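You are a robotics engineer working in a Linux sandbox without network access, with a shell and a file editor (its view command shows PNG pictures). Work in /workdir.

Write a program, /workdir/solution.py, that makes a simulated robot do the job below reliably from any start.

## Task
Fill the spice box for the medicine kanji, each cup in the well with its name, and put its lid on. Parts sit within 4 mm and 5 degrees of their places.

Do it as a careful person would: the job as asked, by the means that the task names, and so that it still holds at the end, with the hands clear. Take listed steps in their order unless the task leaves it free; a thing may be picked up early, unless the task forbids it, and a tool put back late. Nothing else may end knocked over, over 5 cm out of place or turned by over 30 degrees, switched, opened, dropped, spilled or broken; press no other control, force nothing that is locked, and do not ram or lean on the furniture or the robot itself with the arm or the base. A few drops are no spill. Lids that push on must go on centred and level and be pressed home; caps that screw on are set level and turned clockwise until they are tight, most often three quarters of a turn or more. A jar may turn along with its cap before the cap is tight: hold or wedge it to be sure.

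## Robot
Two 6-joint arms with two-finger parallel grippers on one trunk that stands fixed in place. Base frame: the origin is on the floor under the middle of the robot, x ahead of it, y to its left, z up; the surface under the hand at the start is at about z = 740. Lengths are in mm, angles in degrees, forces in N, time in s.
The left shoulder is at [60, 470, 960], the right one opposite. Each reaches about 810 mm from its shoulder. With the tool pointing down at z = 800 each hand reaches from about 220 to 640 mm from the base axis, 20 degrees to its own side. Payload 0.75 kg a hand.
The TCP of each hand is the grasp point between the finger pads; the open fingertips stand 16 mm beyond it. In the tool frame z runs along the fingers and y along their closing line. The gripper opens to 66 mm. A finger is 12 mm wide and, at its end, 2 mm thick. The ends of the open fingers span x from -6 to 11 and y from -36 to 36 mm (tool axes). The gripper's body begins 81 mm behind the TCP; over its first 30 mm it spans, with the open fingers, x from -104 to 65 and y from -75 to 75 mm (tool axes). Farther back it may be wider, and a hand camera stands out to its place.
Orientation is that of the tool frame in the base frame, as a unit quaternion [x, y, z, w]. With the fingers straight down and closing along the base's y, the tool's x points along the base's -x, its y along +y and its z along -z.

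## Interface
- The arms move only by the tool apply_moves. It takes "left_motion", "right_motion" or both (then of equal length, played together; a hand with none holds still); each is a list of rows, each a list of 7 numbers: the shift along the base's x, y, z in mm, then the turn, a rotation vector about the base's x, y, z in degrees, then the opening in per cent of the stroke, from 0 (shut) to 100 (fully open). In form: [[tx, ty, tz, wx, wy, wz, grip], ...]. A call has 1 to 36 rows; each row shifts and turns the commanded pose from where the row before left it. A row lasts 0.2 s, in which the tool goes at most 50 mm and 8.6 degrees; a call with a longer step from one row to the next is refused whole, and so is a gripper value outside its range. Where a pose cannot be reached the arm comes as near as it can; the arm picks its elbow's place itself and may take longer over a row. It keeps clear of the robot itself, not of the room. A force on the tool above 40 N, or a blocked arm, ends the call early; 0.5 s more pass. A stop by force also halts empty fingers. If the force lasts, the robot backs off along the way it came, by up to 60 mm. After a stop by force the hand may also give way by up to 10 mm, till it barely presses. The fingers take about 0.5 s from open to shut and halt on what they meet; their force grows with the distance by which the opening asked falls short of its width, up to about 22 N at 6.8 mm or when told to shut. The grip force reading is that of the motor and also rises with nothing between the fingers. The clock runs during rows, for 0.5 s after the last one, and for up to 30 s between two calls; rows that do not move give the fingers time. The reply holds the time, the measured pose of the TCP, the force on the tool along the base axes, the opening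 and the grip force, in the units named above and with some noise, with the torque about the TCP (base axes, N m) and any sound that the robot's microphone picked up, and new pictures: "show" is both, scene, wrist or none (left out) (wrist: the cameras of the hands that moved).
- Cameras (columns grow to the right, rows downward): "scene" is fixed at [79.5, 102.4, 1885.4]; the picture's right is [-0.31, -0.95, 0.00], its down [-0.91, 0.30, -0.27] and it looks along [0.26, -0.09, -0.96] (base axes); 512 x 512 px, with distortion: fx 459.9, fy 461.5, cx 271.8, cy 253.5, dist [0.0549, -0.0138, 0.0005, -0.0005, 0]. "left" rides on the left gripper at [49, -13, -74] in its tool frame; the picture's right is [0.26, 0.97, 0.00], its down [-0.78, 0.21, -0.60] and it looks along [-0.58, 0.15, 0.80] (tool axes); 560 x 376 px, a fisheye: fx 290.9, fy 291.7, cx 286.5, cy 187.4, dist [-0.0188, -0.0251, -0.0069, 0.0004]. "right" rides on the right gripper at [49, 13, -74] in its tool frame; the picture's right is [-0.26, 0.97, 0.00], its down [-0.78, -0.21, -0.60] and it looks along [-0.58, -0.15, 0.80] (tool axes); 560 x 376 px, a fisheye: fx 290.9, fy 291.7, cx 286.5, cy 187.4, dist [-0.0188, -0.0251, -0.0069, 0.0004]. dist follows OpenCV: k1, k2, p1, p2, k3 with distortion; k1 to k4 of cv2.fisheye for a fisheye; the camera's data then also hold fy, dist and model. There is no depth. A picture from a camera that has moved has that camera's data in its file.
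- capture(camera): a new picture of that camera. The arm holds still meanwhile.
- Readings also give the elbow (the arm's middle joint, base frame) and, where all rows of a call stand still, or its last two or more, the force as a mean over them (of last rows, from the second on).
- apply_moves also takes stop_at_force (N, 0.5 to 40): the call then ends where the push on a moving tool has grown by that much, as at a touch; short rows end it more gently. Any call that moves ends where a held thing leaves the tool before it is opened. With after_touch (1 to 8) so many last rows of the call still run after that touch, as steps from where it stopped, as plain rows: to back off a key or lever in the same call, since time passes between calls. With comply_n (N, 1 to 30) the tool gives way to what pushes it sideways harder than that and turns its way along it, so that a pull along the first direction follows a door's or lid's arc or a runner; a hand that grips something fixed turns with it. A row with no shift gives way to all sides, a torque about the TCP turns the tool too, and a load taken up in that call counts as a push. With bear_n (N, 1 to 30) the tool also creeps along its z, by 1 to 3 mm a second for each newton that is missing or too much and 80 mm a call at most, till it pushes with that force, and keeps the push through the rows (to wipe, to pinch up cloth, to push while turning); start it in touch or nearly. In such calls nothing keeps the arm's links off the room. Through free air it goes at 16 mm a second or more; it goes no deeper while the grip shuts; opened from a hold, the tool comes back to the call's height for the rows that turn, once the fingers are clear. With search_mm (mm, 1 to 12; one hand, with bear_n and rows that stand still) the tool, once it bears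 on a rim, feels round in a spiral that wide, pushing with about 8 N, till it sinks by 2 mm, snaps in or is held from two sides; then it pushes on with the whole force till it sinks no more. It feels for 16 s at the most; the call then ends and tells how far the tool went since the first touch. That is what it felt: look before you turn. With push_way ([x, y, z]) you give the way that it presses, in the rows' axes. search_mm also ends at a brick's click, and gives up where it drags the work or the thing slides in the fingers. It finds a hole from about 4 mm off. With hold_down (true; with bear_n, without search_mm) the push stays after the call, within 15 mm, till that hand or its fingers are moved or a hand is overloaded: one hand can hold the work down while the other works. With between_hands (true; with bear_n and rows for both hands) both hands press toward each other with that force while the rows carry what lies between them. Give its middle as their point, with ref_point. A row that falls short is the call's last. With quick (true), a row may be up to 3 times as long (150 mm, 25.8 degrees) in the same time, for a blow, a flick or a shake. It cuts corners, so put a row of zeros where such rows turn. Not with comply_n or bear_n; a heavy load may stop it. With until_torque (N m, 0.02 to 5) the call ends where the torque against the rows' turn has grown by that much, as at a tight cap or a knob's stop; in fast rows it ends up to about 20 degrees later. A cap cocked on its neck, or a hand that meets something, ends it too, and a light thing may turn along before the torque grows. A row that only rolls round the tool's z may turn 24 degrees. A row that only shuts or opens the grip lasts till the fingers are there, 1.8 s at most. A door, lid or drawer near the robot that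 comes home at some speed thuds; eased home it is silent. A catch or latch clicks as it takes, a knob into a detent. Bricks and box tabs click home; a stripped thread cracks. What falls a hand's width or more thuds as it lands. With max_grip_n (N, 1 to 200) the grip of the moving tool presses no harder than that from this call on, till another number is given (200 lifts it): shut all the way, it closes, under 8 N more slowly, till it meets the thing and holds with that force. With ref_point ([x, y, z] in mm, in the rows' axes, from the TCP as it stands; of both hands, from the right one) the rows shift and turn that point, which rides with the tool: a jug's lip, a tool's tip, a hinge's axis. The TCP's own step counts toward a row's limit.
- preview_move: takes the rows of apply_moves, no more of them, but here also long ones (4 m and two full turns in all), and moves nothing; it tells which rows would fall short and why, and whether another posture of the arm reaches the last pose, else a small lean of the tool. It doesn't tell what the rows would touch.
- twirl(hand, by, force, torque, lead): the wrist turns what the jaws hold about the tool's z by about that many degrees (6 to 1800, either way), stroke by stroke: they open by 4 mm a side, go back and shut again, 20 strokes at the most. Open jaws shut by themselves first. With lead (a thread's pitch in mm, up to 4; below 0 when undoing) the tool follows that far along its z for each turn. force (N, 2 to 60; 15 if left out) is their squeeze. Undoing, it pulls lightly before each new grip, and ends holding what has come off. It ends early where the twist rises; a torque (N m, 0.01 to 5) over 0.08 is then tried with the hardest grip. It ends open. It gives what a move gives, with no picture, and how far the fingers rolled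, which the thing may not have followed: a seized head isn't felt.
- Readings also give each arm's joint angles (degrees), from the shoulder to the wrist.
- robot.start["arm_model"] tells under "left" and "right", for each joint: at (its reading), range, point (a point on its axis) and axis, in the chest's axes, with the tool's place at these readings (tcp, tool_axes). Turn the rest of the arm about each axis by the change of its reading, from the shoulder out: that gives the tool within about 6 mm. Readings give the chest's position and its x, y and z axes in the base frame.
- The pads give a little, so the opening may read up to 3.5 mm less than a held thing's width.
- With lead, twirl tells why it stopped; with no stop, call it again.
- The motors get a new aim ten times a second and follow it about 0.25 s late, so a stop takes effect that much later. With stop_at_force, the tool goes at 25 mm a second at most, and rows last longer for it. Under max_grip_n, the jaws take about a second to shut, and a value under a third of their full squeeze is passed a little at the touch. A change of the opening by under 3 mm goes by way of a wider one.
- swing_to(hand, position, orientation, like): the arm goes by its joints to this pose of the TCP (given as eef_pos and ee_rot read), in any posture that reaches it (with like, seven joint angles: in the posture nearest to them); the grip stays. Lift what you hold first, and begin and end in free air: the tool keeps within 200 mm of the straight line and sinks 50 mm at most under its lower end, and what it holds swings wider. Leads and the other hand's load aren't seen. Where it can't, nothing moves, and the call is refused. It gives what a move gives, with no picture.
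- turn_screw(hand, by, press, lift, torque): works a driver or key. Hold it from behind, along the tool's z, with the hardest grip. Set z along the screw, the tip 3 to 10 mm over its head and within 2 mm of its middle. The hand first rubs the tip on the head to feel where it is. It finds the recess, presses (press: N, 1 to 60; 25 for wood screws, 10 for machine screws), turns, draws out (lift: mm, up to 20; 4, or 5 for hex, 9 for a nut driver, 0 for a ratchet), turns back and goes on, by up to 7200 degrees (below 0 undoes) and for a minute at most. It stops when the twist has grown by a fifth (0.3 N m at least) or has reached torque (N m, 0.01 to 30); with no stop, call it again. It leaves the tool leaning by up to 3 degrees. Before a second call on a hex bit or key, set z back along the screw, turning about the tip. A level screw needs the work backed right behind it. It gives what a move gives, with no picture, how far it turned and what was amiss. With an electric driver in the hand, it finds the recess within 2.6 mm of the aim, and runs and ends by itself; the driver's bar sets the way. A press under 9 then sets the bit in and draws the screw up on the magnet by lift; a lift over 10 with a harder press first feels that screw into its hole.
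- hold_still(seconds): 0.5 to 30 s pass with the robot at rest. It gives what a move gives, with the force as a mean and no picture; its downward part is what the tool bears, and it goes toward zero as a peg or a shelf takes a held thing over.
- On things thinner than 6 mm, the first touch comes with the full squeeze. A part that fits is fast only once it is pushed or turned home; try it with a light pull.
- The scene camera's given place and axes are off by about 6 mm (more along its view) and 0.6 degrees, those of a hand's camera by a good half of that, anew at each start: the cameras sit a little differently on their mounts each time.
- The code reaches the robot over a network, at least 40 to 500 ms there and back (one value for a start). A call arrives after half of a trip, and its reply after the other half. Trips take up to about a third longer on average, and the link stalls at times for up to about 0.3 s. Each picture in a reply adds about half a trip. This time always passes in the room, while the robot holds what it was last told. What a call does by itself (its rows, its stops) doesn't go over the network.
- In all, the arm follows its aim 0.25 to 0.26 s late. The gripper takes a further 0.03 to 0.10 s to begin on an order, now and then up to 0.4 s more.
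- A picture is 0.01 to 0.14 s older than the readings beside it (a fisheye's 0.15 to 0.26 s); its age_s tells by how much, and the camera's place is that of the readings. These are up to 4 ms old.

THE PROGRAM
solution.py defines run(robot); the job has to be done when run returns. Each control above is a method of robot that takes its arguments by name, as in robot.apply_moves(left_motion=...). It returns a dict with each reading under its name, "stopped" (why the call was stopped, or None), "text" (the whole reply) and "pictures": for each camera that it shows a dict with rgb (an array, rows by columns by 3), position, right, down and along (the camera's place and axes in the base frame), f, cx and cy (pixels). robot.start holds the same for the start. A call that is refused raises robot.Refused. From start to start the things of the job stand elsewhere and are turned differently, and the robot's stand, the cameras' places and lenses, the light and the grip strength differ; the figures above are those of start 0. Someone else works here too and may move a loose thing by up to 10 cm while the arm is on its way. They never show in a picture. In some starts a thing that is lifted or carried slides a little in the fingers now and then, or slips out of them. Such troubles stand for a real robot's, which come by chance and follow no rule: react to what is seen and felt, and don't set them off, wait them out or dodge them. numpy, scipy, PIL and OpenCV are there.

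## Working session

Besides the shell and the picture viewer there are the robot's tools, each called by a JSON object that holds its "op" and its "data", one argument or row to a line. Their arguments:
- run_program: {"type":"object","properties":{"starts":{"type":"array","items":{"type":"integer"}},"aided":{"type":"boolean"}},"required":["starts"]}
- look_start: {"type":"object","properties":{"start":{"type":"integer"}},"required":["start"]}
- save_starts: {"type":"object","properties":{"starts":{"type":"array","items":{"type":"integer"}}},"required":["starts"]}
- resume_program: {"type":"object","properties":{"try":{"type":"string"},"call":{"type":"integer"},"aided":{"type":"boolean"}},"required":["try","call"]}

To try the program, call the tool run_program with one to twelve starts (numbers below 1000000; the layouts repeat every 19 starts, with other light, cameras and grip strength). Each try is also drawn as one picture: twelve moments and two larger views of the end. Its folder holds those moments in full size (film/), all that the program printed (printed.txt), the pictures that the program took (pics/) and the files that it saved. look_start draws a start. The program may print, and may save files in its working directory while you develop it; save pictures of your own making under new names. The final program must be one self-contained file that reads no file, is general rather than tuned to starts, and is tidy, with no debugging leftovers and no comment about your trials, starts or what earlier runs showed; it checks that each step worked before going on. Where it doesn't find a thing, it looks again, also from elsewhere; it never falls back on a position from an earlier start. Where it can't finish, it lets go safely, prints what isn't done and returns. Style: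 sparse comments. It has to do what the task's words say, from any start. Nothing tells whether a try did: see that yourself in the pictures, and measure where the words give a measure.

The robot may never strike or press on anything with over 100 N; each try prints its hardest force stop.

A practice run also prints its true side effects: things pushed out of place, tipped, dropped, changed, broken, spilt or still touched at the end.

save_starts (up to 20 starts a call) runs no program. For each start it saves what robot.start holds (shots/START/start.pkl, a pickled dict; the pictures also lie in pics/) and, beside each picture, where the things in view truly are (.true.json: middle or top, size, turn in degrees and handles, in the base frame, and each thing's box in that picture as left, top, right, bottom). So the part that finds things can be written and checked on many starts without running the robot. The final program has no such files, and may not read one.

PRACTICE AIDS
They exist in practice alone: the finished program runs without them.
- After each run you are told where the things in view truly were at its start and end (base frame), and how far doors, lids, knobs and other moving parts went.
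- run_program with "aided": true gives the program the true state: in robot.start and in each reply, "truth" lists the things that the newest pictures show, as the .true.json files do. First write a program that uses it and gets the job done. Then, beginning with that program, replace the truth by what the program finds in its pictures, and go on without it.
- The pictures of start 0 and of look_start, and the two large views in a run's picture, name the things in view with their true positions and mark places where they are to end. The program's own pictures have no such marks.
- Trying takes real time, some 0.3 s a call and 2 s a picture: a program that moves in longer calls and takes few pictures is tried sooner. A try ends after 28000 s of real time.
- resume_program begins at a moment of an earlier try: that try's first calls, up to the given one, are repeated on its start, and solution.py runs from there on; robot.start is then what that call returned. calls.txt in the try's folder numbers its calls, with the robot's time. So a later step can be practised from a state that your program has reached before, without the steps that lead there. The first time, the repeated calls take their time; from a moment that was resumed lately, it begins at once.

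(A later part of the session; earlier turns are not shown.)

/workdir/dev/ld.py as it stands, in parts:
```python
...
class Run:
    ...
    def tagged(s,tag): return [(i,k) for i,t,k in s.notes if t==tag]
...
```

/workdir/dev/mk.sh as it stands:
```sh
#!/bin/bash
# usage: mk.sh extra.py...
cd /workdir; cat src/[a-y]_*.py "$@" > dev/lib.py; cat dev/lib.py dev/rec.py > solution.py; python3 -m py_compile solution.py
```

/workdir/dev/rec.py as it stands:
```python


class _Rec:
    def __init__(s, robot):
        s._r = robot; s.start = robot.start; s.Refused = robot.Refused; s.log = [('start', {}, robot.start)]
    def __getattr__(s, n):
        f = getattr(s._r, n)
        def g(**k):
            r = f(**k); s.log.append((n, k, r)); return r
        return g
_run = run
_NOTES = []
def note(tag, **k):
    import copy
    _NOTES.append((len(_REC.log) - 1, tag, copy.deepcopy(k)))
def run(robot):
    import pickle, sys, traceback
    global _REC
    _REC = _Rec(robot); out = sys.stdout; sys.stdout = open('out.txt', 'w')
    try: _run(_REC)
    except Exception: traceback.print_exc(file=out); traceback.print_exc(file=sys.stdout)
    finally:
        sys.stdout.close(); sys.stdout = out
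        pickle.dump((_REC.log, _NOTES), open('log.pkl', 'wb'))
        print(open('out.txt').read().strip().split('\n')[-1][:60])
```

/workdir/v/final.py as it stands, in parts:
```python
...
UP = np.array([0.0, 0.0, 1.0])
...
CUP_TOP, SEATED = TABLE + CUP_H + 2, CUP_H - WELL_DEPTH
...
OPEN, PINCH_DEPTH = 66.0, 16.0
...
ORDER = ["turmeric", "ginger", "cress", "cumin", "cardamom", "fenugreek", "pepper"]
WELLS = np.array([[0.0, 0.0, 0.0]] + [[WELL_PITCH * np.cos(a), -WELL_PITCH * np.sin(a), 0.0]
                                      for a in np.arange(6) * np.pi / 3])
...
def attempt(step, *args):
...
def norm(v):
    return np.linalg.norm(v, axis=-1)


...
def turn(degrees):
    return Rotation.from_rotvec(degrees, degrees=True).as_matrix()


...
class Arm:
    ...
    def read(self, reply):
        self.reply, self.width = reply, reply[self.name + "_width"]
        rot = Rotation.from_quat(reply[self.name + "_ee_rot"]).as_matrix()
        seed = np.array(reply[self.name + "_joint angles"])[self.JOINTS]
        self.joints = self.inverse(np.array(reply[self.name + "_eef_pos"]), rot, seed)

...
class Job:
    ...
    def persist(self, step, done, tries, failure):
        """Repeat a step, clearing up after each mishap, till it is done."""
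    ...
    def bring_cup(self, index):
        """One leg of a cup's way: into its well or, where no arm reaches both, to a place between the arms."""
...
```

{"op": "run_program", "data": {
  "starts": [133,120,121,122,123,124,125]
}}

```text
start 133: the program ran to its end; ended at 506 s after 262 calls; force stops 0; side effects: none; picture: runs/044_start133/film.png
truly, at the start (base frame, mm): spice box middle [368.0, -186.0, 760.0], turned -19.0 degrees; turmeric cup middle [397.0, 65.0, 767.0], turned -93.0 degrees; cumin cup middle [312.0, 235.0, 767.0], turned -100.0 degrees; cress cup middle [604.0, 178.0, 763.0], turned -104.0 degrees; ginger cup middle [439.0, 364.0, 763.0], turned -151.0 degrees; pepper cup middle [287.0, 364.0, 763.0], turned 148.0 degrees; fenugreek cup middle [496.0, 104.0, 767.0], turned 29.0 degrees; cardamom cup middle [645.0, 272.0, 763.0], turned 6.0 degrees; spice box lid middle [441.0, -502.0, 775.0], turned -70.0 degrees; mustard cup middle [312.0, 150.0, 767.0], turned -93.0 degrees; chilli cup middle [397.0, 150.0, 767.0], turned -100.0 degrees; cream tray middle [397.0, 150.0, 745.0], turned -90.0 degrees; leaflet middle [678.0, -128.0, 873.0], turned -89.0 degrees; paste cup middle [697.0, 165.0, 776.0], turned -90.0 degrees
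truly, at the end (base frame, mm): spice box middle [368.0, -186.0, 760.0], turned -19.0 degrees; turmeric cup middle [368.0, -185.0, 776.0], turned -106.0 degrees; cumin cup middle [433.0, -207.0, 776.0], turned -124.0 degrees; cress cup middle [420.0, -142.0, 776.0], turned -167.0 degrees; ginger cup middle [354.0, -119.0, 776.0], turned 162.0 degrees; pepper cup middle [303.0, -163.0, 776.0], turned 85.0 degrees; fenugreek cup middle [316.0, -231.0, 776.0], turned -22.0 degrees; cardamom cup middle [381.0, -252.0, 776.0], turned -55.0 degrees; spice box lid middle [368.0, -184.0, 806.0], turned -23.0 degrees; mustard cup middle [312.0, 150.0, 767.0], turned -93.0 degrees; chilli cup middle [397.0, 150.0, 767.0], turned -100.0 degrees; cream tray middle [397.0, 150.0, 745.0], turned -90.0 degrees
The box is filled and its lid is on.

start 120: the program ran to its end; ended at 408 s after 220 calls; force stops 0; side effects: none; picture: runs/044_start120/film.png
truly, at the start (base frame, mm): spice box middle [427.0, -9.0, 760.0], turned -98.0 degrees; turmeric cup middle [384.0, 195.0, 767.0], turned -96.0 degrees; cumin cup middle [308.0, 369.0, 767.0], turned -103.0 degrees; cress cup middle [482.0, 483.0, 763.0], turned -146.0 degrees; ginger cup middle [278.0, 212.0, 767.0], turned -31.0 degrees; pepper cup middle [383.0, 531.0, 763.0], turned 24.0 degrees; fenugreek cup middle [453.0, 355.0, 767.0], turned -175.0 degrees; cardamom cup middle [615.0, 336.0, 763.0], turned 25.0 degrees; spice box lid middle [480.0, -324.0, 775.0], turned 180.0 degrees; chilli cup middle [388.0, 280.0, 767.0], turned -103.0 degrees; mustard cup middle [303.0, 284.0, 767.0], turned -96.0 degrees; cream tray middle [388.0, 280.0, 745.0], turned -93.0 degrees; leaflet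 middle [687.0, 15.0, 873.0], turned -90.0 degrees; paste cup middle [697.0, 315.0, 776.0], turned -90.0 degrees
truly, at the end (base frame, mm): spice box middle [427.0, -9.0, 760.0], turned -98.0 degrees; turmeric cup middle [427.0, -8.0, 776.0], turned -108.0 degrees; cress cup middle [481.0, -50.0, 776.0], turned 106.0 degrees; ginger cup middle [490.0, 16.0, 776.0], turned 4.0 degrees; pepper cup middle [436.0, 59.0, 776.0], turned 7.0 degrees; fenugreek cup middle [374.0, 34.0, 776.0], turned 151.0 degrees; cardamom cup middle [364.0, -34.0, 776.0], turned 22.0 degrees; spice box lid middle [427.0, -7.0, 806.0], turned -148.0 degrees; mustard cup middle [303.0, 285.0, 767.0], turned -96.0 degrees; chilli cup middle [388.0, 280.0, 767.0], turned -103.0 degrees; cream tray middle [388.0, 280.0, 745.0], turned -93.0 degrees; paste cup middle [697.0, 315.0, 776.0], turned -90.0 degrees
the left arm stopped in row 8 (left hand): the held thing left the tool; the commanded pose is now the measured one
The box is filled and its lid is on.

start 121: the program ran to its end; ended at 1599 s after 377 calls; force stops 0; side effects: spice cumin on the floor; picture: runs/044_start121/film.png
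truly, at the start (base frame, mm): spice box middle [471.0, -152.0, 760.0], turned -92.0 degrees; turmeric cup middle [518.0, 366.0, 763.0], turned 178.0 degrees; cumin cup middle [356.0, 217.0, 767.0], turned 117.0 degrees; cress cup middle [327.0, 359.0, 763.0], turned -144.0 degrees; ginger cup middle [337.0, 50.0, 767.0], turned -164.0 degrees; pepper cup middle [506.0, 185.0, 767.0], turned -17.0 degrees; fenugreek cup middle [485.0, 38.0, 767.0], turned 116.0 degrees; cardamom cup middle [432.0, 211.0, 767.0], turned -75.0 degrees; spice box lid middle [517.0, -507.0, 775.0], turned 20.0 degrees; mustard cup middle [352.0, 121.0, 767.0], turned -89.0 degrees; chilli cup middle [437.0, 126.0, 767.0], turned -96.0 degrees; cream tray middle [437.0, 126.0, 745.0], turned -86.0 degrees; leaflet middle [739.0, -128.0, 873.0], turned -88.0 degrees
truly, at the end (base frame, mm): spice box middle [471.0, -152.0, 760.0], turned -92.0 degrees; turmeric cup middle [470.0, -152.0, 776.0], turned 108.0 degrees; cress cup middle [528.0, -188.0, 776.0], turned 155.0 degrees; ginger cup middle [531.0, -120.0, 776.0], turned 171.0 degrees; pepper cup middle [505.0, 185.0, 767.0], turned -17.0 degrees; fenugreek cup middle [484.0, 37.0, 767.0], turned 116.0 degrees; spice box lid middle [517.0, -507.0, 775.0], turned 20.0 degrees; mustard cup middle [352.0, 121.0, 767.0], turned -89.0 degrees; chilli cup middle [437.0, 126.0, 767.0], turned -96.0 degrees; cream tray middle [437.0, 126.0, 745.0], turned -86.0 degrees
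the left arm stopped in row 7 (left hand): the held thing left the tool; the commanded pose is now the measured one
the right arm stopped in row 9 (right hand): the held thing left the tool; the commanded pose is now the measured one
the cumin cup was not found
Stopped: the cumin cup was not found. Not in place: the cumin cup, the cardamom cup, the fenugreek cup, the pepper cup, the lid.

start 122: the program ran to its end; ended at 1050 s after 412 calls; force stops 0; side effects: none; picture: runs/044_start122/film.png
truly, at the start (base frame, mm): spice box middle [431.0, -176.0, 760.0], turned 92.0 degrees; turmeric cup middle [397.0, 42.0, 767.0], turned -93.0 degrees; cumin cup middle [292.0, 212.0, 767.0], turned -9.0 degrees; cress cup middle [605.0, 151.0, 763.0], turned -67.0 degrees; ginger cup middle [298.0, 43.0, 767.0], turned 40.0 degrees; pepper cup middle [419.0, 296.0, 763.0], turned 160.0 degrees; fenugreek cup middle [486.0, 128.0, 767.0], turned -115.0 degrees; cardamom cup middle [363.0, 212.0, 767.0], turned -102.0 degrees; spice box lid middle [458.0, -516.0, 775.0], turned -108.0 degrees; mustard cup middle [312.0, 127.0, 767.0], turned -93.0 degrees; chilli cup middle [397.0, 127.0, 767.0], turned -100.0 degrees; cream tray middle [397.0, 127.0, 745.0], turned -90.0 degrees; leaflet middle [677.0, -139.0, 873.0], turned -93.0 degrees; small cooker lid middle [782.0, -533.0, 765.0], turned -90.0 degrees
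truly, at the end (base frame, mm): spice box middle [431.0, -176.0, 760.0], turned 92.0 degrees; turmeric cup middle [430.0, -176.0, 776.0], turned -111.0 degrees; cumin cup middle [429.0, -109.0, 776.0], turned -60.0 degrees; cress cup middle [372.0, -144.0, 776.0], turned -127.0 degrees; ginger cup middle [372.0, -212.0, 776.0], turned 14.0 degrees; pepper cup middle [419.0, 296.0, 763.0], turned 160.0 degrees; fenugreek cup middle [339.0, -66.0, 764.0], turned 77.0 degrees; cardamom cup middle [488.0, -141.0, 776.0], turned -154.0 degrees; spice box lid middle [458.0, -516.0, 775.0], turned -108.0 degrees; mustard cup middle [312.0, 127.0, 767.0], turned -93.0 degrees; chilli cup middle [397.0, 127.0, 767.0], turned -100.0 degrees; cream tray middle [397.0, 127.0, 745.0], turned -90.0 degrees
the hand did not get round the cress cup
the right arm stopped in row 8 (right hand): the held thing left the tool; the commanded pose is now the measured one
the fenugreek cup is not where it was
the fenugreek cup is not where it was
the hand did not get round the fallen fenugreek cup
the hand did not get round the fallen fenugreek cup
the hand did not get round the fallen fenugreek cup
the hand did not get round the fallen fenugreek cup
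the hand did not get round the fallen fenugreek cup
the hand did not get round the fallen fenugreek cup
Stopped: the fenugreek cup is not in its well. Not in place: the fenugreek cup, the pepper cup, the lid.

start 123: the program ran to its end; ended at 437 s after 249 calls; force stops 0; side effects: none; picture: runs/044_start123/film.png
truly, at the start (base frame, mm): spice box middle [424.0, -101.0, 760.0], turned -87.0 degrees; turmeric cup middle [403.0, 122.0, 767.0], turned -102.0 degrees; cumin cup middle [406.0, 443.0, 763.0], turned -102.0 degrees; cress cup middle [482.0, 200.0, 767.0], turned -79.0 degrees; ginger cup middle [300.0, 286.0, 767.0], turned -41.0 degrees; pepper cup middle [449.0, 280.0, 767.0], turned 61.0 degrees; fenugreek cup middle [599.0, 182.0, 763.0], turned -49.0 degrees; cardamom cup middle [505.0, 384.0, 763.0], turned 96.0 degrees; spice box lid middle [430.0, -420.0, 775.0], turned -110.0 degrees; chilli cup middle [397.0, 200.0, 767.0], turned -100.0 degrees; mustard cup middle [312.0, 200.0, 767.0], turned -93.0 degrees; cream tray middle [397.0, 200.0, 745.0], turned -90.0 degrees; paste cup middle [697.0, 215.0, 776.0], turned -90.0 degrees; leaflet middle [690.0, -86.0, 873.0], turned -88.0 degrees
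truly, at the end (base frame, mm): spice box middle [424.0, -101.0, 760.0], turned -87.0 degrees; turmeric cup middle [423.0, -100.0, 776.0], turned -74.0 degrees; cumin cup middle [426.0, -169.0, 776.0], turned 155.0 degrees; cress cup middle [484.0, -133.0, 776.0], turned -138.0 degrees; ginger cup middle [481.0, -64.0, 776.0], turned -99.0 degrees; pepper cup middle [419.0, -32.0, 776.0], turned 54.0 degrees; fenugreek cup middle [363.0, -70.0, 776.0], turned -87.0 degrees; cardamom cup middle [366.0, -138.0, 776.0], turned 10.0 degrees; spice box lid middle [423.0, -102.0, 806.0], turned -72.0 degrees; mustard cup middle [310.0, 200.0, 767.0], turned -93.0 degrees; chilli cup middle [395.0, 200.0, 767.0], turned -100.0 degrees; cream tray middle [395.0, 200.0, 745.0], turned -90.0 degrees
the left arm stopped in row 9 (left hand): the held thing left the tool; the commanded pose is now the measured one
The box is filled and its lid is on.

start 124: the program ran to its end; ended at 540 s after 245 calls; force stops 0; side effects: none; picture: runs/044_start124/film.png
truly, at the start (base frame, mm): spice box middle [478.0, -60.0, 760.0], turned -108.0 degrees; turmeric cup middle [636.0, 254.0, 763.0], turned 147.0 degrees; cumin cup middle [627.0, 338.0, 763.0], turned 133.0 degrees; cress cup middle [499.0, 324.0, 767.0], turned 135.0 degrees; ginger cup middle [399.0, 322.0, 767.0], turned 158.0 degrees; pepper cup middle [316.0, 464.0, 763.0], turned -5.0 degrees; fenugreek cup middle [480.0, 156.0, 767.0], turned 16.0 degrees; cardamom cup middle [466.0, 492.0, 763.0], turned -149.0 degrees; spice box lid middle [511.0, -382.0, 775.0], turned -172.0 degrees; mustard cup middle [347.0, 237.0, 767.0], turned -94.0 degrees; chilli cup middle [432.0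, 235.0, 767.0], turned -101.0 degrees; cream tray middle [432.0, 235.0, 745.0], turned -91.0 degrees
truly, at the end (base frame, mm): spice box middle [477.0, -60.0, 760.0], turned -108.0 degrees; turmeric cup middle [477.0, -59.0, 776.0], turned 115.0 degrees; cress cup middle [522.0, -110.0, 776.0], turned 108.0 degrees; ginger cup middle [543.0, -45.0, 776.0], turned 98.0 degrees; pepper cup middle [497.0, 5.0, 776.0], turned -51.0 degrees; fenugreek cup middle [432.0, -11.0, 776.0], turned 1.0 degrees; cardamom cup middle [410.0, -75.0, 776.0], turned 154.0 degrees; spice box lid middle [477.0, -58.0, 806.0], turned -138.0 degrees; mustard cup middle [347.0, 237.0, 767.0], turned -94.0 degrees; chilli cup middle [432.0, 235.0, 767.0], turned -101.0 degrees; cream tray middle [432.0, 235.0, 745.0], turned -91.0 degrees
The box is filled and its lid is on.

start 125: the program ran to its end; ended at 539 s after 241 calls; force stops 0; side effects: none; picture: runs/044_start125/film.png
truly, at the start (base frame, mm): spice box middle [464.0, -64.0, 760.0], turned -98.0 degrees; turmeric cup middle [429.0, 155.0, 767.0], turned -95.0 degrees; cumin cup middle [322.0, 428.0, 763.0], turned -148.0 degrees; cress cup middle [640.0, 223.0, 763.0], turned 19.0 degrees; ginger cup middle [344.0, 159.0, 767.0], turned -88.0 degrees; pepper cup middle [509.0, 237.0, 767.0], turned 99.0 degrees; fenugreek cup middle [514.0, 152.0, 767.0], turned -102.0 degrees; cardamom cup middle [499.0, 340.0, 767.0], turned 133.0 degrees; spice box lid middle [418.0, -355.0, 775.0], turned -108.0 degrees; mustard cup middle [348.0, 244.0, 767.0], turned -95.0 degrees; chilli cup middle [433.0, 240.0, 767.0], turned -102.0 degrees; cream tray middle [433.0, 240.0, 745.0],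 turned -92.0 degrees; leaflet middle [716.0, -38.0, 873.0], turned -89.0 degrees
truly, at the end (base frame, mm): spice box middle [463.0, -63.0, 760.0], turned -98.0 degrees; turmeric cup middle [462.0, -62.0, 776.0], turned -67.0 degrees; cress cup middle [516.0, -105.0, 776.0], turned -52.0 degrees; ginger cup middle [526.0, -36.0, 776.0], turned -113.0 degrees; pepper cup middle [472.0, 3.0, 776.0], turned 88.0 degrees; fenugreek cup middle [408.0, -21.0, 776.0], turned -121.0 degrees; cardamom cup middle [399.0, -88.0, 776.0], turned 91.0 degrees; spice box lid middle [462.0, -63.0, 806.0], turned -80.0 degrees; mustard cup middle [348.0, 244.0, 767.0], turned -95.0 degrees; chilli cup middle [433.0, 240.0, 767.0], turned -102.0 degrees; cream tray middle [433.0, 240.0, 745.0], turned -92.0 degrees
the left arm stopped in row 8 (left hand): the held thing left the tool; the commanded pose is now the measured one
The box is filled and its lid is on.
```

View /workdir/runs/044_start121/film.png

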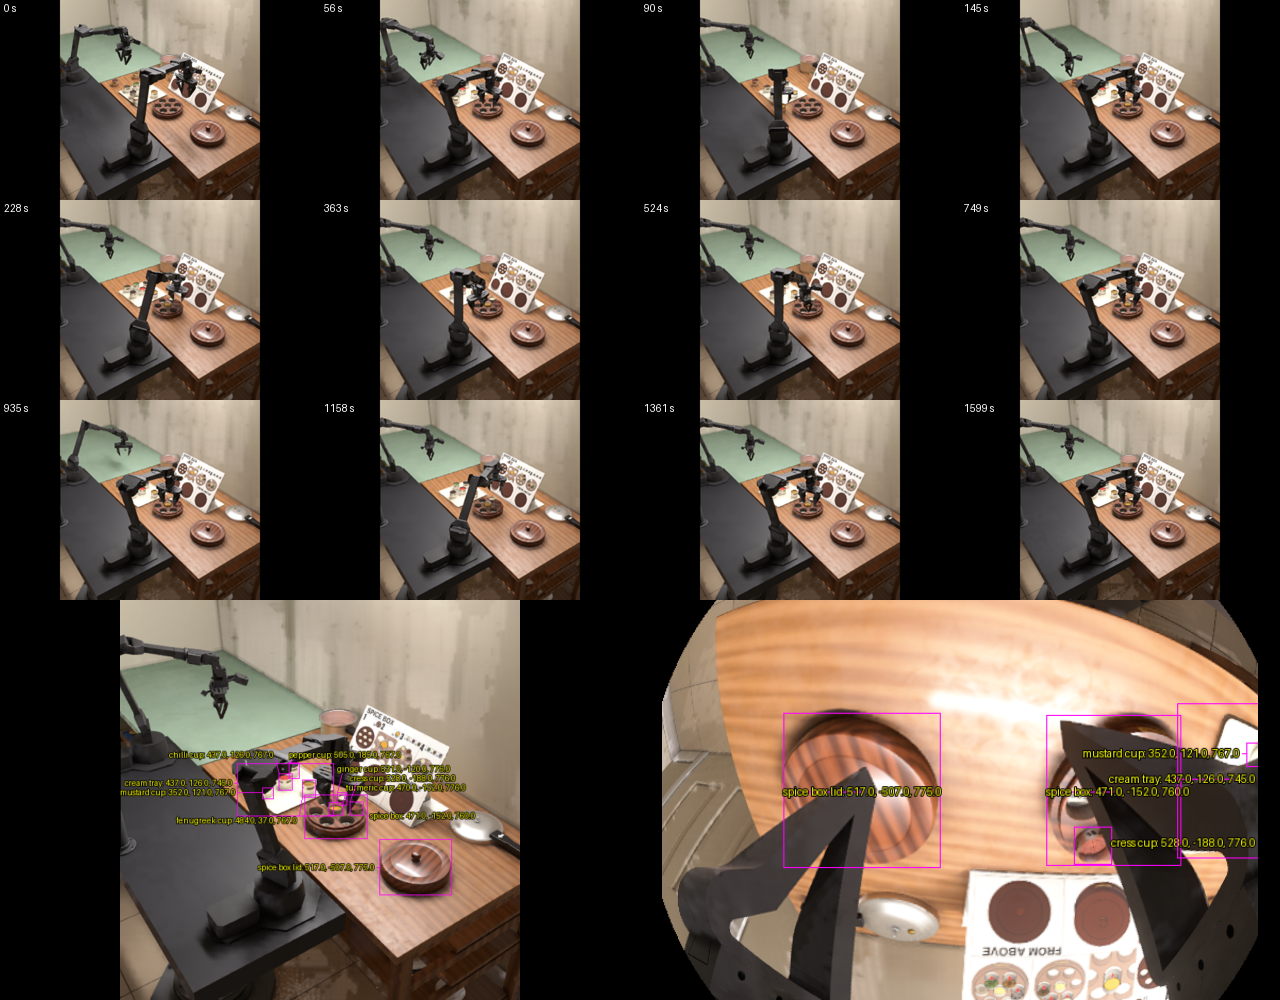

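```bash
cd /workdir; sed -n 1,3p runs/044_start121/calls.txt | cut -c1-250; grep -n -i "left the tool\|stopped" runs/044_start121/calls.txt runs/044_start122/calls.txt | cut -c1-300; ls runs/044_start121/pics | head -5
```

```text
1 2.7 s apply_moves
2 5.1 s apply_moves
3 8.1 s apply_moves
000_left.json
000_left.png
000_right.json
000_right.png
000_scene.json
```

```bash
cd /workdir; bash dev/mk.sh; cat src/f_rescue.py | grep -n "#D"; ls runs/044_start121/pics | wc -l; ls runs/044_start122/pics | wc -l
```

```text
13:            note('near', arm=arm.name)  #D
20:        print('  stray', site[:2], '%.2f' % found[0], found[1], round(tilt_of(found[2])), round(heading(found[2])))  #D
21:        note('stray', site=site, found=found, tops=tops, box=self.box)  #D
72:        best = min(options, key=lambda option: option[0])  #D
73:        print('  rescue plan %.1f' % best[0], best[1].name, best[2] @ best[3], best[1].swing(middle, best[3]).round(), tilt_of(-best[3][:, 2]).round(), self.crowding(middle + best[2], best[3]).round(1))  #D
88:        print('  stray q %.2f' % fit.quality, fit.pos - middle, fit.rot[:, 2] - axis)  #D
89:        note('strayhover', arm=arm.name, fit=tuple(fit))  #D
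95:        print('  stray grasp', arm.pos - goal, arm.reply[arm.name + '_contact_force'])  #D
99:        print('  stray width', arm.width)  #D
123:        print('  stand up', place, lean.round(), arm.swing(pos, rot).round(), self.crowding(pos, rot).round(1), tilt_of(rot @ axis).round())  #D
128:        print('  stood', arm.pos - pos, arm.reply[arm.name + '_contact_force'])  #D
528
428
```

View /workdir/runs/044_start122/film.png

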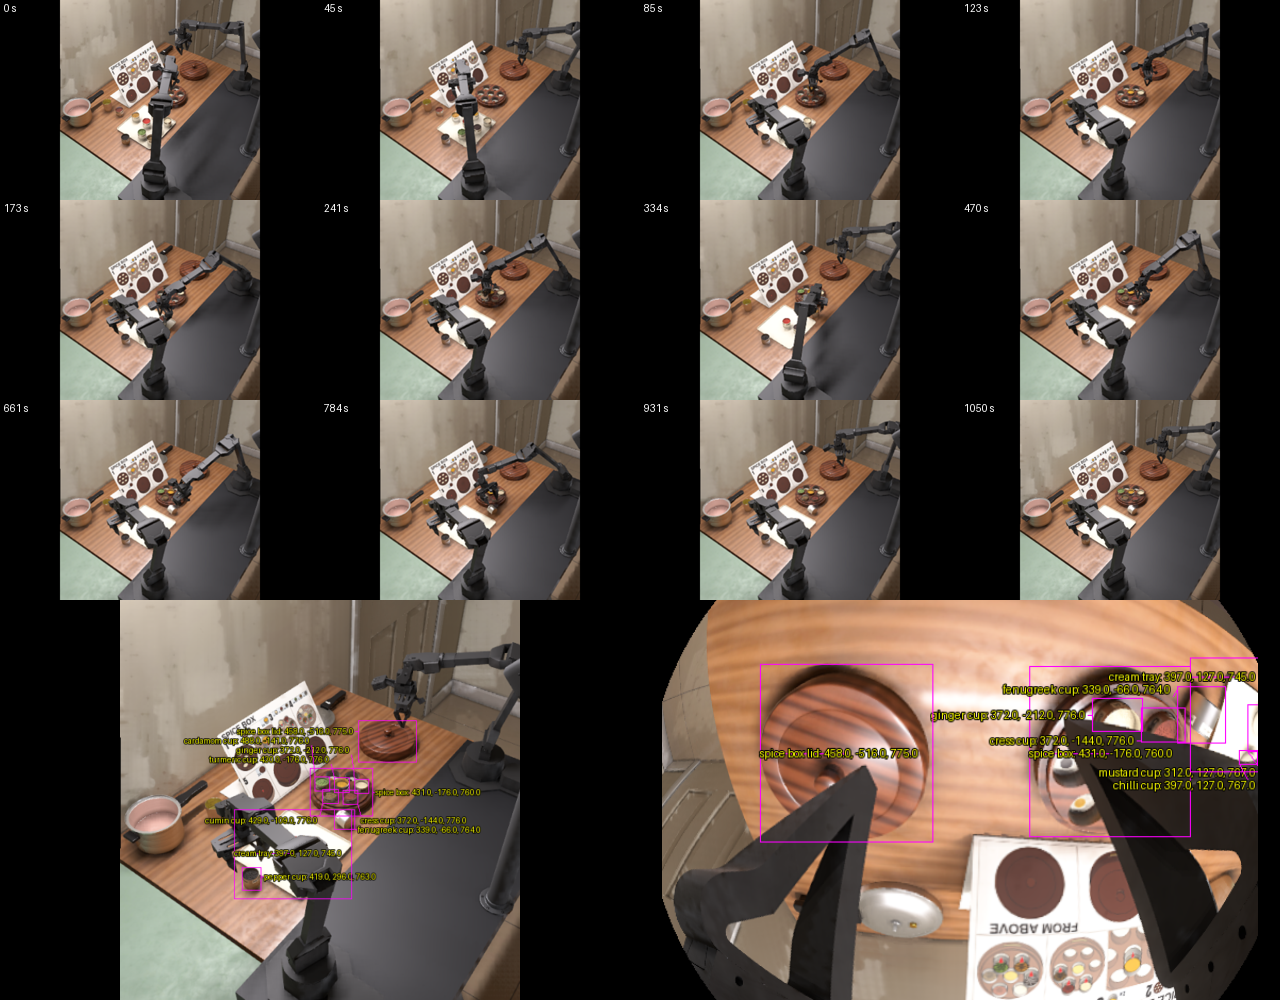

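```bash
cd /workdir; md5sum solution.py v/final.py; tail -3 solution.py; ls runs | tail -3; cp v/final.py v/final_044.py
```

```text
fef2f0d0ed77e935dbac92d6b36a595b  solution.py
f43f2fe7fcf75626abf9234d19ba6c68  v/final.py
        sys.stdout.close(); sys.stdout = out
        pickle.dump((_REC.log, _NOTES), open('log.pkl', 'wb'))
        print(open('out.txt').read().strip().split('\n')[-1][:60])
044_start124
044_start125
044_start133
```

{"op": "run_program", "data": {
  "starts": [122],
  "aided": true
}}

```text
start 122: the program ran to its end; ended at 1537 s after 415 calls; force stops 0; side effects: none; picture: runs/045_start122/film.png
truly, at the start (base frame, mm): spice box middle [431.0, -176.0, 760.0], turned 92.0 degrees; turmeric cup middle [397.0, 42.0, 767.0], turned -93.0 degrees; cumin cup middle [292.0, 212.0, 767.0], turned -9.0 degrees; cress cup middle [605.0, 151.0, 763.0], turned -67.0 degrees; ginger cup middle [298.0, 43.0, 767.0], turned 40.0 degrees; pepper cup middle [419.0, 296.0, 763.0], turned 160.0 degrees; fenugreek cup middle [486.0, 128.0, 767.0], turned -115.0 degrees; cardamom cup middle [363.0, 212.0, 767.0], turned -102.0 degrees; spice box lid middle [458.0, -516.0, 775.0], turned -108.0 degrees; mustard cup middle [312.0, 127.0, 767.0], turned -93.0 degrees; chilli cup middle [397.0, 127.0, 767.0], turned -100.0 degrees; cream tray middle [397.0, 127.0, 745.0], turned -90.0 degrees; leaflet middle [677.0, -139.0, 873.0], turned -93.0 degrees; small cooker lid middle [782.0, -533.0, 765.0], turned -90.0 degrees
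truly, at the end (base frame, mm): spice box middle [431.0, -176.0, 760.0], turned 92.0 degrees; turmeric cup middle [431.0, -176.0, 776.0], turned -113.0 degrees; cumin cup middle [429.0, -108.0, 776.0], turned -60.0 degrees; cress cup middle [370.0, -143.0, 776.0], turned -121.0 degrees; ginger cup middle [372.0, -212.0, 776.0], turned 14.0 degrees; pepper cup middle [419.0, 296.0, 763.0], turned 160.0 degrees; fenugreek cup middle [207.0, -133.0, 764.0], turned -132.0 degrees; cardamom cup middle [488.0, -140.0, 776.0], turned -154.0 degrees; spice box lid middle [458.0, -516.0, 775.0], turned -108.0 degrees; mustard cup middle [312.0, 127.0, 767.0], turned -93.0 degrees; cream tray middle [397.0, 127.0, 745.0], turned -90.0 degrees
Stopped: the fenugreek cup was not found. Not in place: the
```

```bash
cd /workdir; awk '/^fenugreek/{f=1} f' runs/045_start122/out.txt | cut -c1-170 | head -40; echo; awk '/^cress/{f=1} /^cumin/{f=0} f' runs/045_start122/out.txt | cut -c1-150 | head -20
```

```text
fenugreek
  relay [313. -54. 740.]
  plan left 12.0
  cup q 0.74 [ 0.5 -0.6 -1. ] 787.0 [-0.2 -0.1 -0. ]
  close 3.4 [ 3.4 40. ] [ 2.9 16.2]
  cup q 0.76 [-0.4  0.2  0.2] 787.2 [-0.1 -0.3 -0. ]
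  grasp [0.7 0.6 1.1]
  width 47.7
  held q 0.72 [ 0.2  0.1 -7.8] [ 0.5  0.1 -1. ] [ 0.3 -0.9 -0.1] 47.7
  set down [ 0.7 -1.1 -0.6]
fenugreek
  plan right 12.0
  cup q 0.87 [-1.4 -2.5 -1.8] 784.2 [ 0.1 -0.1  0. ]
  close 1.4 [ 1.4 28. ] [ 0.  55.1]
  cup q 0.86 [ 0.2  0.3 -0.6] 783.6 [ 0.4 -0.2  0. ]
  grasp [-0.6  0.  -0.1]
  width 47.9
the right arm stopped in row 10 (right hand): the held thing left the tool; the commanded pose is now the measured one
fenugreek
cups {'pepper': ([409.0, 300.0], 0.79, 0), 'chilli': ([389.0, 132.0], 0.95, 1), 'mustard': ([305.0, 130.0], 0.87, 0)} 4
cups {'pepper': ([409.0, 300.0], 0.79, 0), 'chilli': ([389.0, 132.0], 0.95, 1), 'mustard': ([305.0, 130.0], 0.87, 0)} 4
  stray [332.4 -80.5] 0.47 [424.1 -50.3 787.6] 117 -89
  stray [310. -35.] 0.30 [353.9 -96.7 819.1] 49 91
  stray [ 310. -170.] 0.56 [ 367.4 -100.5  820.8] 132 -90
  stray [445. -35.] 0.37 [483.9  63.2 774.3] 61 -1
  stray [ 445. -170.] 0.43 [ 426.1 -235.4  764.7] 2 -131
  stray [310. 100.] 0.30 [215.  121.2 785.9] 69 1
  stray [445. 100.] 0.74 [539.   53.6 772.1] 64 0
  stray [539.   53.6] 0.26 [617.2  26.4 788.8] 43 93
  stray [ 310. -305.] 0.51 [ 358.2 -245.   798.3] 122 -124
  stray [ 445. -305.] 0.44 [ 442.4 -270.1  822.6] 86 -80
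  stray [580. -35.] 0.44 [ 510.5 -135.1  830.7] 114 178
  stray [ 580. -170.] 0.36 [ 601.6 -119.9  774.6] 140 80
  stray [580. 100.] 0.38 [542.8  43.7 772.9] 66 1
  stray [310. 235.] 0.39 [263.6 147.  774.1] 110 -179
  stray [ 580. -305.] 0.41 [ 479.9 -254.2  799.1] 120 -56
  stray [445. 235.] 0.43 [435.7 288.5 778.6] 88 90
  stray [ 310. -440.] 0.41 [ 390.7 -474.5  787. ] 139 150
  stray [ 445. -440.] 0.45 [ 486.8 -341.   789.1] 44 -2
  stray [580. 235.] 0.50 [678.3 181.2 795.4] 2 106

cress
  relay [322.  51. 744.]
  plan left 12.0
  cup q 0.84 [ 1.4  0.1 -5.6] 782.4 [-0.3 -0.2 -0. ]
  close 6.0 [ 6.  40.1] [ 1.5 40. ]
  cup q 0.76 [0.7 0.1 0.8] 783.2 [-0.3 -0.5 -0. ]
  again [-2.6  1.5 -3.1]
  grasp [ 4.3 -0.7  1.7]
  width 48.2
  held q 0.92 [ 3.7  0.3 -5.2] [ 0.1  0.3 -0.4] [ 0.3 -0.5 -0.1] 48.2
  set down [ 1.8 -1.2 -1.1]
cress
  plan right 12.0
  cup q 0.92 [-1.9 -1.1 -3. ] 787.0 [ 0.2 -0.1  0. ]
  close 1.1 [ 1.1 42.5] [ 0.  53.3]
  cup q 0.83 [-0.3 -0.6 -0.1] 786.9 [ 0.3 -0.2  0. ]
  grasp [-0.9  0.9  0.1]
  width 47.4
  held q 0.73 [-2.9 -0.2 -6.9] [-0.4 -0.2 -0. ] [ 0.1 -0.9 -0. ] 47.4
  box q 0.86 [-0.8  0.7  1.2] [-0.  -0.2  0.1] [0.2 0.2 0.4]
```

```bash
cd /workdir; cat > dev/u82.py <<'E'
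from ld import *
R=Run(sys.argv[1]); name=sys.argv[2]+' cup'; last=None
for i,(n,k,r) in enumerate(R.log):
    if r.get('stopped'):
        print(i,'STOP',r['t'],r['text'][:150].replace('\n',' '))
        for h in R.arms:
            if h+'_motion' in k: a=R.arms[h]; a.read(R.log[i-1][2]); p=a.pos; a.read(r); print('  from',p,'to',a.pos,len(k[h+'_motion']),np.array(k[h+'_motion'])[:,:3].round(0).tolist())
    for t in r.get('truth',[]):
        if t['name']==name:
            c=np.array(t['centre'])
            if last is None or norm(c-last)>3: print(i,r['t'],c,t.get('size'),t.get('turn')); last=c
E
python3 dev/u82.py runs/045_start122 fenugreek
```

```text
0 0.0 [486. 128. 767.] [49.0, 49.0, 46.0] None
168 316.9 [319. -59. 849.] [49.0, 49.0, 46.0] None
169 318.9 [322. -57. 788.] [49.0, 49.0, 46.0] None
170 320.3 [322. -57. 772.] [49.0, 49.0, 46.0] None
171 322.0 [320. -59. 763.] [49.0, 49.0, 46.0] None
182 STOP 342.8 t: 342.8 left_eef_pos: [328.5, 359.1, 1003.8] left_ee_rot: [0.162, 0.985, -0.041, 0.038] left_contact_force: [0.3, -0.2, -0.7] left_torque: [0.03, 0.0
  from [311.81 -56.8  776.4 ] to [ 411.22 -171.09  867.19] 13 [[1.0, 3.0, 39.0], [2.0, 4.0, 33.0], [-1.0, -0.0, 30.0], [23.0, -33.0, -4.0], [22.0, -27.0, -0.0], [22.0, -27.0, -0.0], [22.0, -27.0, -0.0], [22.0, -27.0, 0.0], [24.0, -26.0, -5.0], [22.0, -28.0, -0.0], [22.0, -28.0, -0.0], [0.0, 0.0, 0.0], [0.0, 0.0, 0.0]]
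182 342.8 [ 226. -110.  765.] [49.0, 49.0, 46.0] None
183 344.5 [ 207. -133.  764.] [49.0, 49.0, 46.0] None
```

```bash
cd /workdir; ls runs/044_start122/pics/*.png | tail -32 | xargs -n1 basename | tr '\n' ' '; echo; tail -45 runs/044_start122/calls.txt | tr '\n' ';'; cat dev/mont.py; cat dev/xdrop.py; cat dev/x6.py
```

```text
417_left.png 418_left.png 419_left.png 421_right.png 422_right.png 423_right.png 424_right.png 425_right.png 426_right.png 428_right.png 429_right.png 430_right.png 431_right.png 433_right.png 441_left.png 442_left.png 443_left.png 445_left.png 446_left.png 447_left.png 448_left.png 450_right.png 451_right.png 452_right.png 453_right.png 454_right.png 455_right.png 456_right.png 457_right.png 458_right.png 459_right.png 462_right.png 
368 920.0 s apply_moves;369 922.1 s apply_moves;370 924.1 s apply_moves;371 926.2 s apply_moves;372 928.5 s apply_moves;373 930.8 s apply_moves;374 933.1 s apply_moves;375 938.6 s apply_moves;376 943.2 s apply_moves;377 947.1 s apply_moves;378 960.4 s apply_moves;379 961.9 s apply_moves;380 964.9 s apply_moves;381 966.3 s apply_moves;382 967.6 s apply_moves;383 969.0 s apply_moves;384 970.1 s apply_moves;385 971.6 s apply_moves;386 974.6 s apply_moves;387 977.1 s apply_moves;388 979.3 s apply_moves;389 981.3 s apply_moves;390 983.4 s apply_moves;391 985.7 s apply_moves;392 988.0 s apply_moves;393 990.2 s apply_moves;394 994.6 s apply_moves;395 997.2 s apply_moves;396 999.3 s apply_moves;397 1001.4 s apply_moves;398 1003.5 s apply_moves;399 1005.7 s apply_moves;400 1008.0 s apply_moves;401 1010.3 s apply_moves;402 1015.6 s apply_moves;403 1019.5 s apply_moves;404 1023.6 s apply_moves;405 1037.8 s apply_moves;406 1039.3 s apply_moves;407 1042.1 s apply_moves;408 1043.5 s apply_moves;409 1044.8 s apply_moves;410 1045.9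 s apply_moves;411 1047.4 s apply_moves;412 1050.4 s apply_moves;import sys,cv2,numpy as np
def mont(ims,out,cols=3,scale=1.0,labels=None):
    h=max(i.shape[0] for i in ims); w=max(i.shape[1] for i in ims)
    rows=-(-len(ims)//cols); M=np.zeros((rows*h,cols*w,3),np.uint8)
    for k,i in enumerate(ims):
        i=i.copy()
        if labels: cv2.putText(i,str(labels[k]),(4,16),0,0.5,(0,255,255),1)
        M[k//cols*h:k//cols*h+i.shape[0],k%cols*w:k%cols*w+i.shape[1]]=i
    if scale!=1: M=cv2.resize(M,None,fx=scale,fy=scale,interpolation=cv2.INTER_AREA if scale<1 else cv2.INTER_CUBIC)
    cv2.imwrite(out,M)
if __name__=='__main__':
    out,cols,scale=sys.argv[1],int(sys.argv[2]),float(sys.argv[3]); fs=sys.argv[4:]
    ims=[cv2.imread(f) for f in fs]
    ims=[i[::-1,::-1] if ('left' in f or 'right' in f) else i for i,f in zip(ims,fs)]
    mont(ims,out,cols,scale,[f.split('/')[-1][:-4] for f in fs])


class _Dropper:
    def __init__(s, robot): s._r = robot; s.start = robot.start; s.Refused = robot.Refused; s.at = None
    def __getattr__(s, n): return getattr(s._r, n)
    def apply_moves(s, **k):
        if s.at is not None:
            key = [x for x in k if x.endswith('_motion')][0]
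            k[key] = [r[:6] + [100.0 if i >= s.at else r[6]] for i, r in enumerate(k[key])]; s.at = None
        return s._r.apply_moves(**k)

def truth_now(robot):
    return {t['name']: t for t in robot.capture(camera='scene')['truth']}

def drop(robot, arm, poses, back):
    """Open the fingers `back` rows before the end of the move."""
    n = 0; here, facing = arm.pos, arm.rot
    for pos, rot in poses:
        n += int(np.ceil(max(norm(pos - here) / 40, norm(turned(rot @ facing.T)) / 7) - 1e-6)); here, facing = pos, rot
    robot.at = max(n - back, 1); arm.grip = 0.01
    arm.move(*poses); arm.grip = 100.0

def run(robot):
    np.set_printoptions(precision=1, suppress=True, linewidth=200)
    robot = _Dropper(robot); job = Job(robot); rng = np.random.default_rng(int(abs(robot.start['left_eef_pos'][0]) * 10) + SEED)
    job.persist(job.set_up, lambda: job.box_seen, 4, "x")
    pick = job.pick; todo = set(DROPS)
    def dropping_pick(arm, name, rot):
        held = pick(arm, name, rot)
        if name in todo:
            todo.discard(name); kind = rng.choice(KINDS)
            if kind == 'box': target = job.box + np.r_[rng.uniform(-80, 80, 2), 0]
            elif kind == 'cup': target = job.tops()[rng.integers(len(job.cups))] + np.r_[rng.uniform(-35, 35, 2), 0]
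            else: target = np.array([rng.uniform(350, 520), rng.uniform(100, 330), 0])
            way = unit(at_height(target - arm.pos, 0)); lean = 15 if kind != 'tip' else 60
            end = at_height(target + 45 * way, CLEAR); sw = 0 if lean == 15 else rng.choice([-100, -70, 70, 100])
            for _ in range(30):
                r2 = hand_rot(arm.bearing(end) + sw, lean)
                if arm.spare_reach(end, r2) > 5 and end[0] < 560: break
                end = end - 10 * unit(at_height(end - arm.shoulder, 0))
            if lean == 60:
                arm.move((at_height(arm.pos, CLEAR + 20), rot), (at_height(end - 50 * way, CLEAR + 20), r2))
                drop(robot, arm, [(at_height(end, CLEAR + 10), r2)], 2)
            else:
                drop(robot, arm, [(at_height(arm.pos, CLEAR), rot), (end, r2)], 3)
            arm.came_from = arm.pos - 45 * way
            robot.hold_still(seconds=2)
            t = truth_now(robot).get(name + ' cup')
            print('DROP', name, kind, t and (t['centre'], t['tilt'], t['yaw']))
            raise Trouble('dropped')
        return held
    job.pick = dropping_pick
    for index, name in enumerate(ORDER[:UPTO]):
        job.persist(lambda: job.bring_cup(index), lambda: index in job.filled, 9, f"the {name} cup is not in its well")
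    print('done\n')
SEED, DROPS, KINDS, UPTO = 1, ORDER[:4], ['tip', 'tip', 'cup', 'box'], 4
```

```bash
cd /workdir; P=runs/044_start122/pics; python3 dev/mont.py v/a.png 2 1.0 $P/457_right.png $P/458_right.png $P/459_right.png $P/462_right.png
```

```text
(no output)
```

View /workdir/v/a.png

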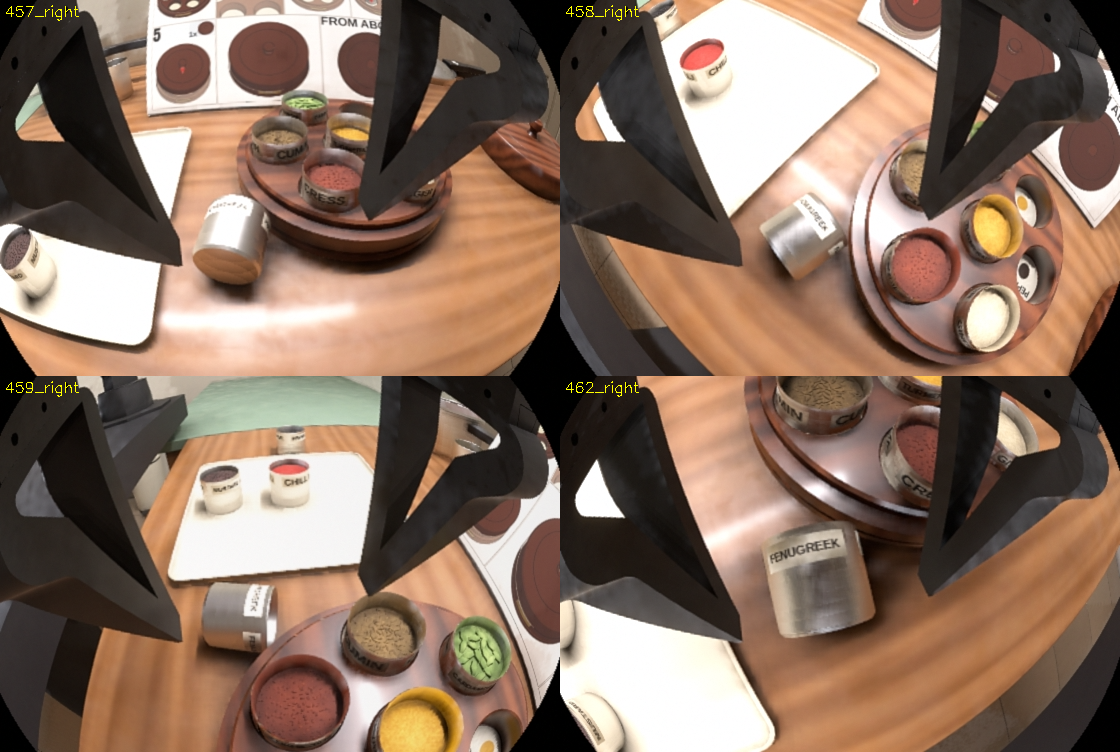

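```bash
cd /workdir; cat > dev/mkres.py <<'E'
# usage: mkres.py DEBUGRUN nfilled lost_x lost_y upto [extra code]
from ld import *
R=Run(sys.argv[1]); n=int(sys.argv[2]); st=R.log[0][2]
L=lambda x:np.asarray(x).tolist()
cal={h:{k:L(v) for k,v in c.items() if k!='arm'} for h,c in R.cal.items()}
model={h:{k:L(v) for k,v in m.items()} for h,m in st['arm_model'].items() if h in('left','right')}
open('dev/xres.py','w').write(f'''

def run(robot):
    np.set_printoptions(precision=1, suppress=True, linewidth=200)
    robot.start = dict(robot.start, arm_model={model!r}); robot.start["chest position"] = {L(st["chest position"])!r}
    job = Job(robot); cal = {cal!r}
    for arm in job.arms:
        k = {{x: np.array(y) for x, y in cal[arm.name].items()}}
        arm.offsets, arm.mount_shift, arm.mount_rot, arm.cast = k["offsets"], k["mount_shift"], k["mount_rot"], k["cast"]
        note("calibrated", arm=arm.name, **k)
    job.box, job.box_rot, job.box_seen = k["box"], turn(UP * k["yaw"]), True
    job.filled = {{i: WELLS[i] + SEATED * UP for i in range({n})}}
    job.lost_at = np.array([{sys.argv[3]}, {sys.argv[4]}, 860.0])
    for arm in job.arms:
        attempt(arm.set_grip, OPEN)
    {sys.argv[6] if len(sys.argv)>6 else "pass"}
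    for index, name in list(enumerate(ORDER))[{n}:{sys.argv[5]}]:
        job.persist(lambda: job.bring_cup(index), lambda: index in job.filled, TRIES, "not in its well")
    print("done")
TRIES = 4
''')
E
python3 dev/mkres.py runs/045_start122 5 340 -70 6; sed -i 's/^TRIES = 4/TRIES = 1/' dev/xres.py; bash dev/mk.sh dev/xres.py
```

```text
(no output)
```

{"op": "resume_program", "data": {
  "try": "044_start122",
  "call": 385,
  "aided": true
}}

```text
start 122: the program ran to its end; ended at 1077 s after 37 calls; force stops 0; side effects: none; picture: runs/046_start122/film.png
truly, at the start (base frame, mm): spice box middle [431.0, -176.0, 760.0], turned 92.0 degrees; turmeric cup middle [397.0, 42.0, 767.0], turned -93.0 degrees; cumin cup middle [292.0, 212.0, 767.0], turned -9.0 degrees; cress cup middle [605.0, 151.0, 763.0], turned -67.0 degrees; ginger cup middle [298.0, 43.0, 767.0], turned 40.0 degrees; pepper cup middle [419.0, 296.0, 763.0], turned 160.0 degrees; fenugreek cup middle [486.0, 128.0, 767.0], turned -115.0 degrees; cardamom cup middle [363.0, 212.0, 767.0], turned -102.0 degrees; spice box lid middle [458.0, -516.0, 775.0], turned -108.0 degrees; mustard cup middle [312.0, 127.0, 767.0], turned -93.0 degrees; chilli cup middle [397.0, 127.0, 767.0], turned -100.0 degrees; cream tray middle [397.0, 127.0, 745.0], turned -90.0 degrees; leaflet middle [677.0, -139.0, 873.0], turned -93.0 degrees; small cooker lid middle [782.0, -533.0, 765.0], turned -90.0 degrees
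truly, at the end (base frame, mm): spice box middle [431.0, -176.0, 760.0], turned 92.0 degrees; turmeric cup middle [430.0, -176.0, 776.0], turned -112.0 degrees; cumin cup middle [429.0, -108.0, 776.0], turned -60.0 degrees; cress cup middle [372.0, -145.0, 776.0], turned -123.0 degrees; ginger cup middle [373.0, -212.0, 776.0], turned 14.0 degrees; pepper cup middle [419.0, 296.0, 763.0], turned 160.0 degrees; fenugreek cup middle [284.0, -56.0, 763.0], turned -41.0 degrees; cardamom cup middle [488.0, -141.0, 776.0], turned -154.0 degrees; spice box lid middle [458.0, -516.0, 775.0], turned -108.0 degrees; mustard cup middle [312.0, 127.0, 767.0], turned -93.0 degrees; chilli cup middle [397.0, 127.0, 767.0], turned -100.0 degrees; cream tray middle [397.0, 127.0, 745.0], turned -90.0 degrees; leaflet middle [677.0, -139.0, 873.0], turned -93.0 degrees; paste cup middle [697.0, 165.0, 776.0], turned -90.0 degrees
Traceback (most recent call last):
  File "solution.py", line 1591, in run
    try: _run(_REC)
         ~~~~^^^^^^
  File "solution.py", line 1569, in run
    job.persist(lambda: job.bring_cup(index), lambda: index in job.filled, TRIES, "not in its well")
    ~~~~~~~~~~~^^^^^^^^^^^^^^^^^^^^^^^^^^^^^^^^^^^^^^^^^^^^^^^^^^^^^^^^^^^^^^^^^^^^^^^^^^^^^^^^^^^^^
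  File "solution.py", line 907, in persist
    raise GiveUp(failure)
<run_path>.GiveUp: not in its well
<run_path>.GiveUp: not in its well
```

```bash
cd /workdir; head -12 runs/046_start122/out.txt | cut -c1-200; cat > dev/u83.py <<'E'
from ld import *
R=Run(sys.argv[1]); i0=R.tagged('strayhover')[0][0]; h=R.tagged('strayhover')[0][1]['arm']; a=R.arms[h]
for i in range(i0-1,min(i0+9,len(R.log))):
    n,k,r=R.log[i]; a.read(r); t=[t for t in r.get('truth',[]) if sys.argv[2] in t['name']]
    print(i,a.pos,np.array(r[h+'_contact_force']),a.width,t and (t[0]['centre'],t[0].get('tilt'),t[0].get('yaw')))
E
python3 dev/u83.py runs/046_start122 fenugreek
```

```text
fenugreek
cups {'pepper': ([409.0, 300.0], 0.81, 0), 'chilli': ([389.0, 131.0], 0.95, 1), 'mustard': ([304.0, 130.0], 0.79, 1)} 3
cups {'pepper': ([409.0, 300.0], 0.81, 0), 'chilli': ([389.0, 131.0], 0.95, 1), 'mustard': ([304.0, 130.0], 0.79, 1)} 4
  stray [340. -70.] 0.81 [ 270.9 -147.4  762.7] 91 -122
  stray [ 270.9 -147.4] 1.13 [ 270.6 -147.6  760.4] 90 -122
  rescue plan 21.8 right [-2.5 -0.  -9. ] -160.0 10.0 0.0
  stray q 0.71 [ 0.5 -1.3  2.1] [-0.  0. -0.]
  stray grasp [-0.7 -0.4  0.9] [-0.6, 0.7, 2.3]
  stray width 48.8
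  stand up [298. -60. 740.] 45.0 -69.0 0.0 35.0
  stood [-0.7 -0.7  0.4] [-2.7, -5.7, 6.9]
Traceback (most recent call last):
25 [ 273.17 -150.81  843.38] [ 0.5 -0.3  1.4] 65.8 ([276.0, -150.0, 765.0], 90, 148.0)
26 [ 268.57 -152.05  824.46] [1.  0.1 2.9] 65.8 ([276.0, -150.0, 765.0], 90, 148.0)
27 [ 269.44 -152.3   810.56] [0.3 0.  2.1] 65.8 ([276.0, -150.0, 765.0], 90, 148.0)
28 [ 268.68 -152.3   790.76] [0.6 0.  2.4] 65.8 ([276.0, -150.0, 765.0], 90, 148.0)
29 [ 269.29 -152.43  777.57] [-0.6 -0.6  1.5] 65.8 ([276.0, -150.0, 765.0], 90, 148.0)
30 [ 269.52 -153.3   771.88] [-0.6  0.7  2.3] 65.8 ([276.0, -150.0, 765.0], 90, 148.0)
31 [ 269.17 -154.43  771.1 ] [-1.3 -1.7  1.3] 48.8 ([279.0, -146.0, 764.0], 90, 160.0)
32 [ 271.34 -152.24  885.16] [ 0.3  0.8 -3. ] 48.8 ([281.0, -144.0, 879.0], 90, 160.0)
33 [312.9  -65.86 804.22] [0.1 0.9 2.1] 48.7 ([322.0, -68.0, 793.0], 37, -66.0)
34 [308.66 -62.57 789.87] [0.6 0.8 1.1] 48.7 ([318.0, -65.0, 779.0], 36, -65.0)
```

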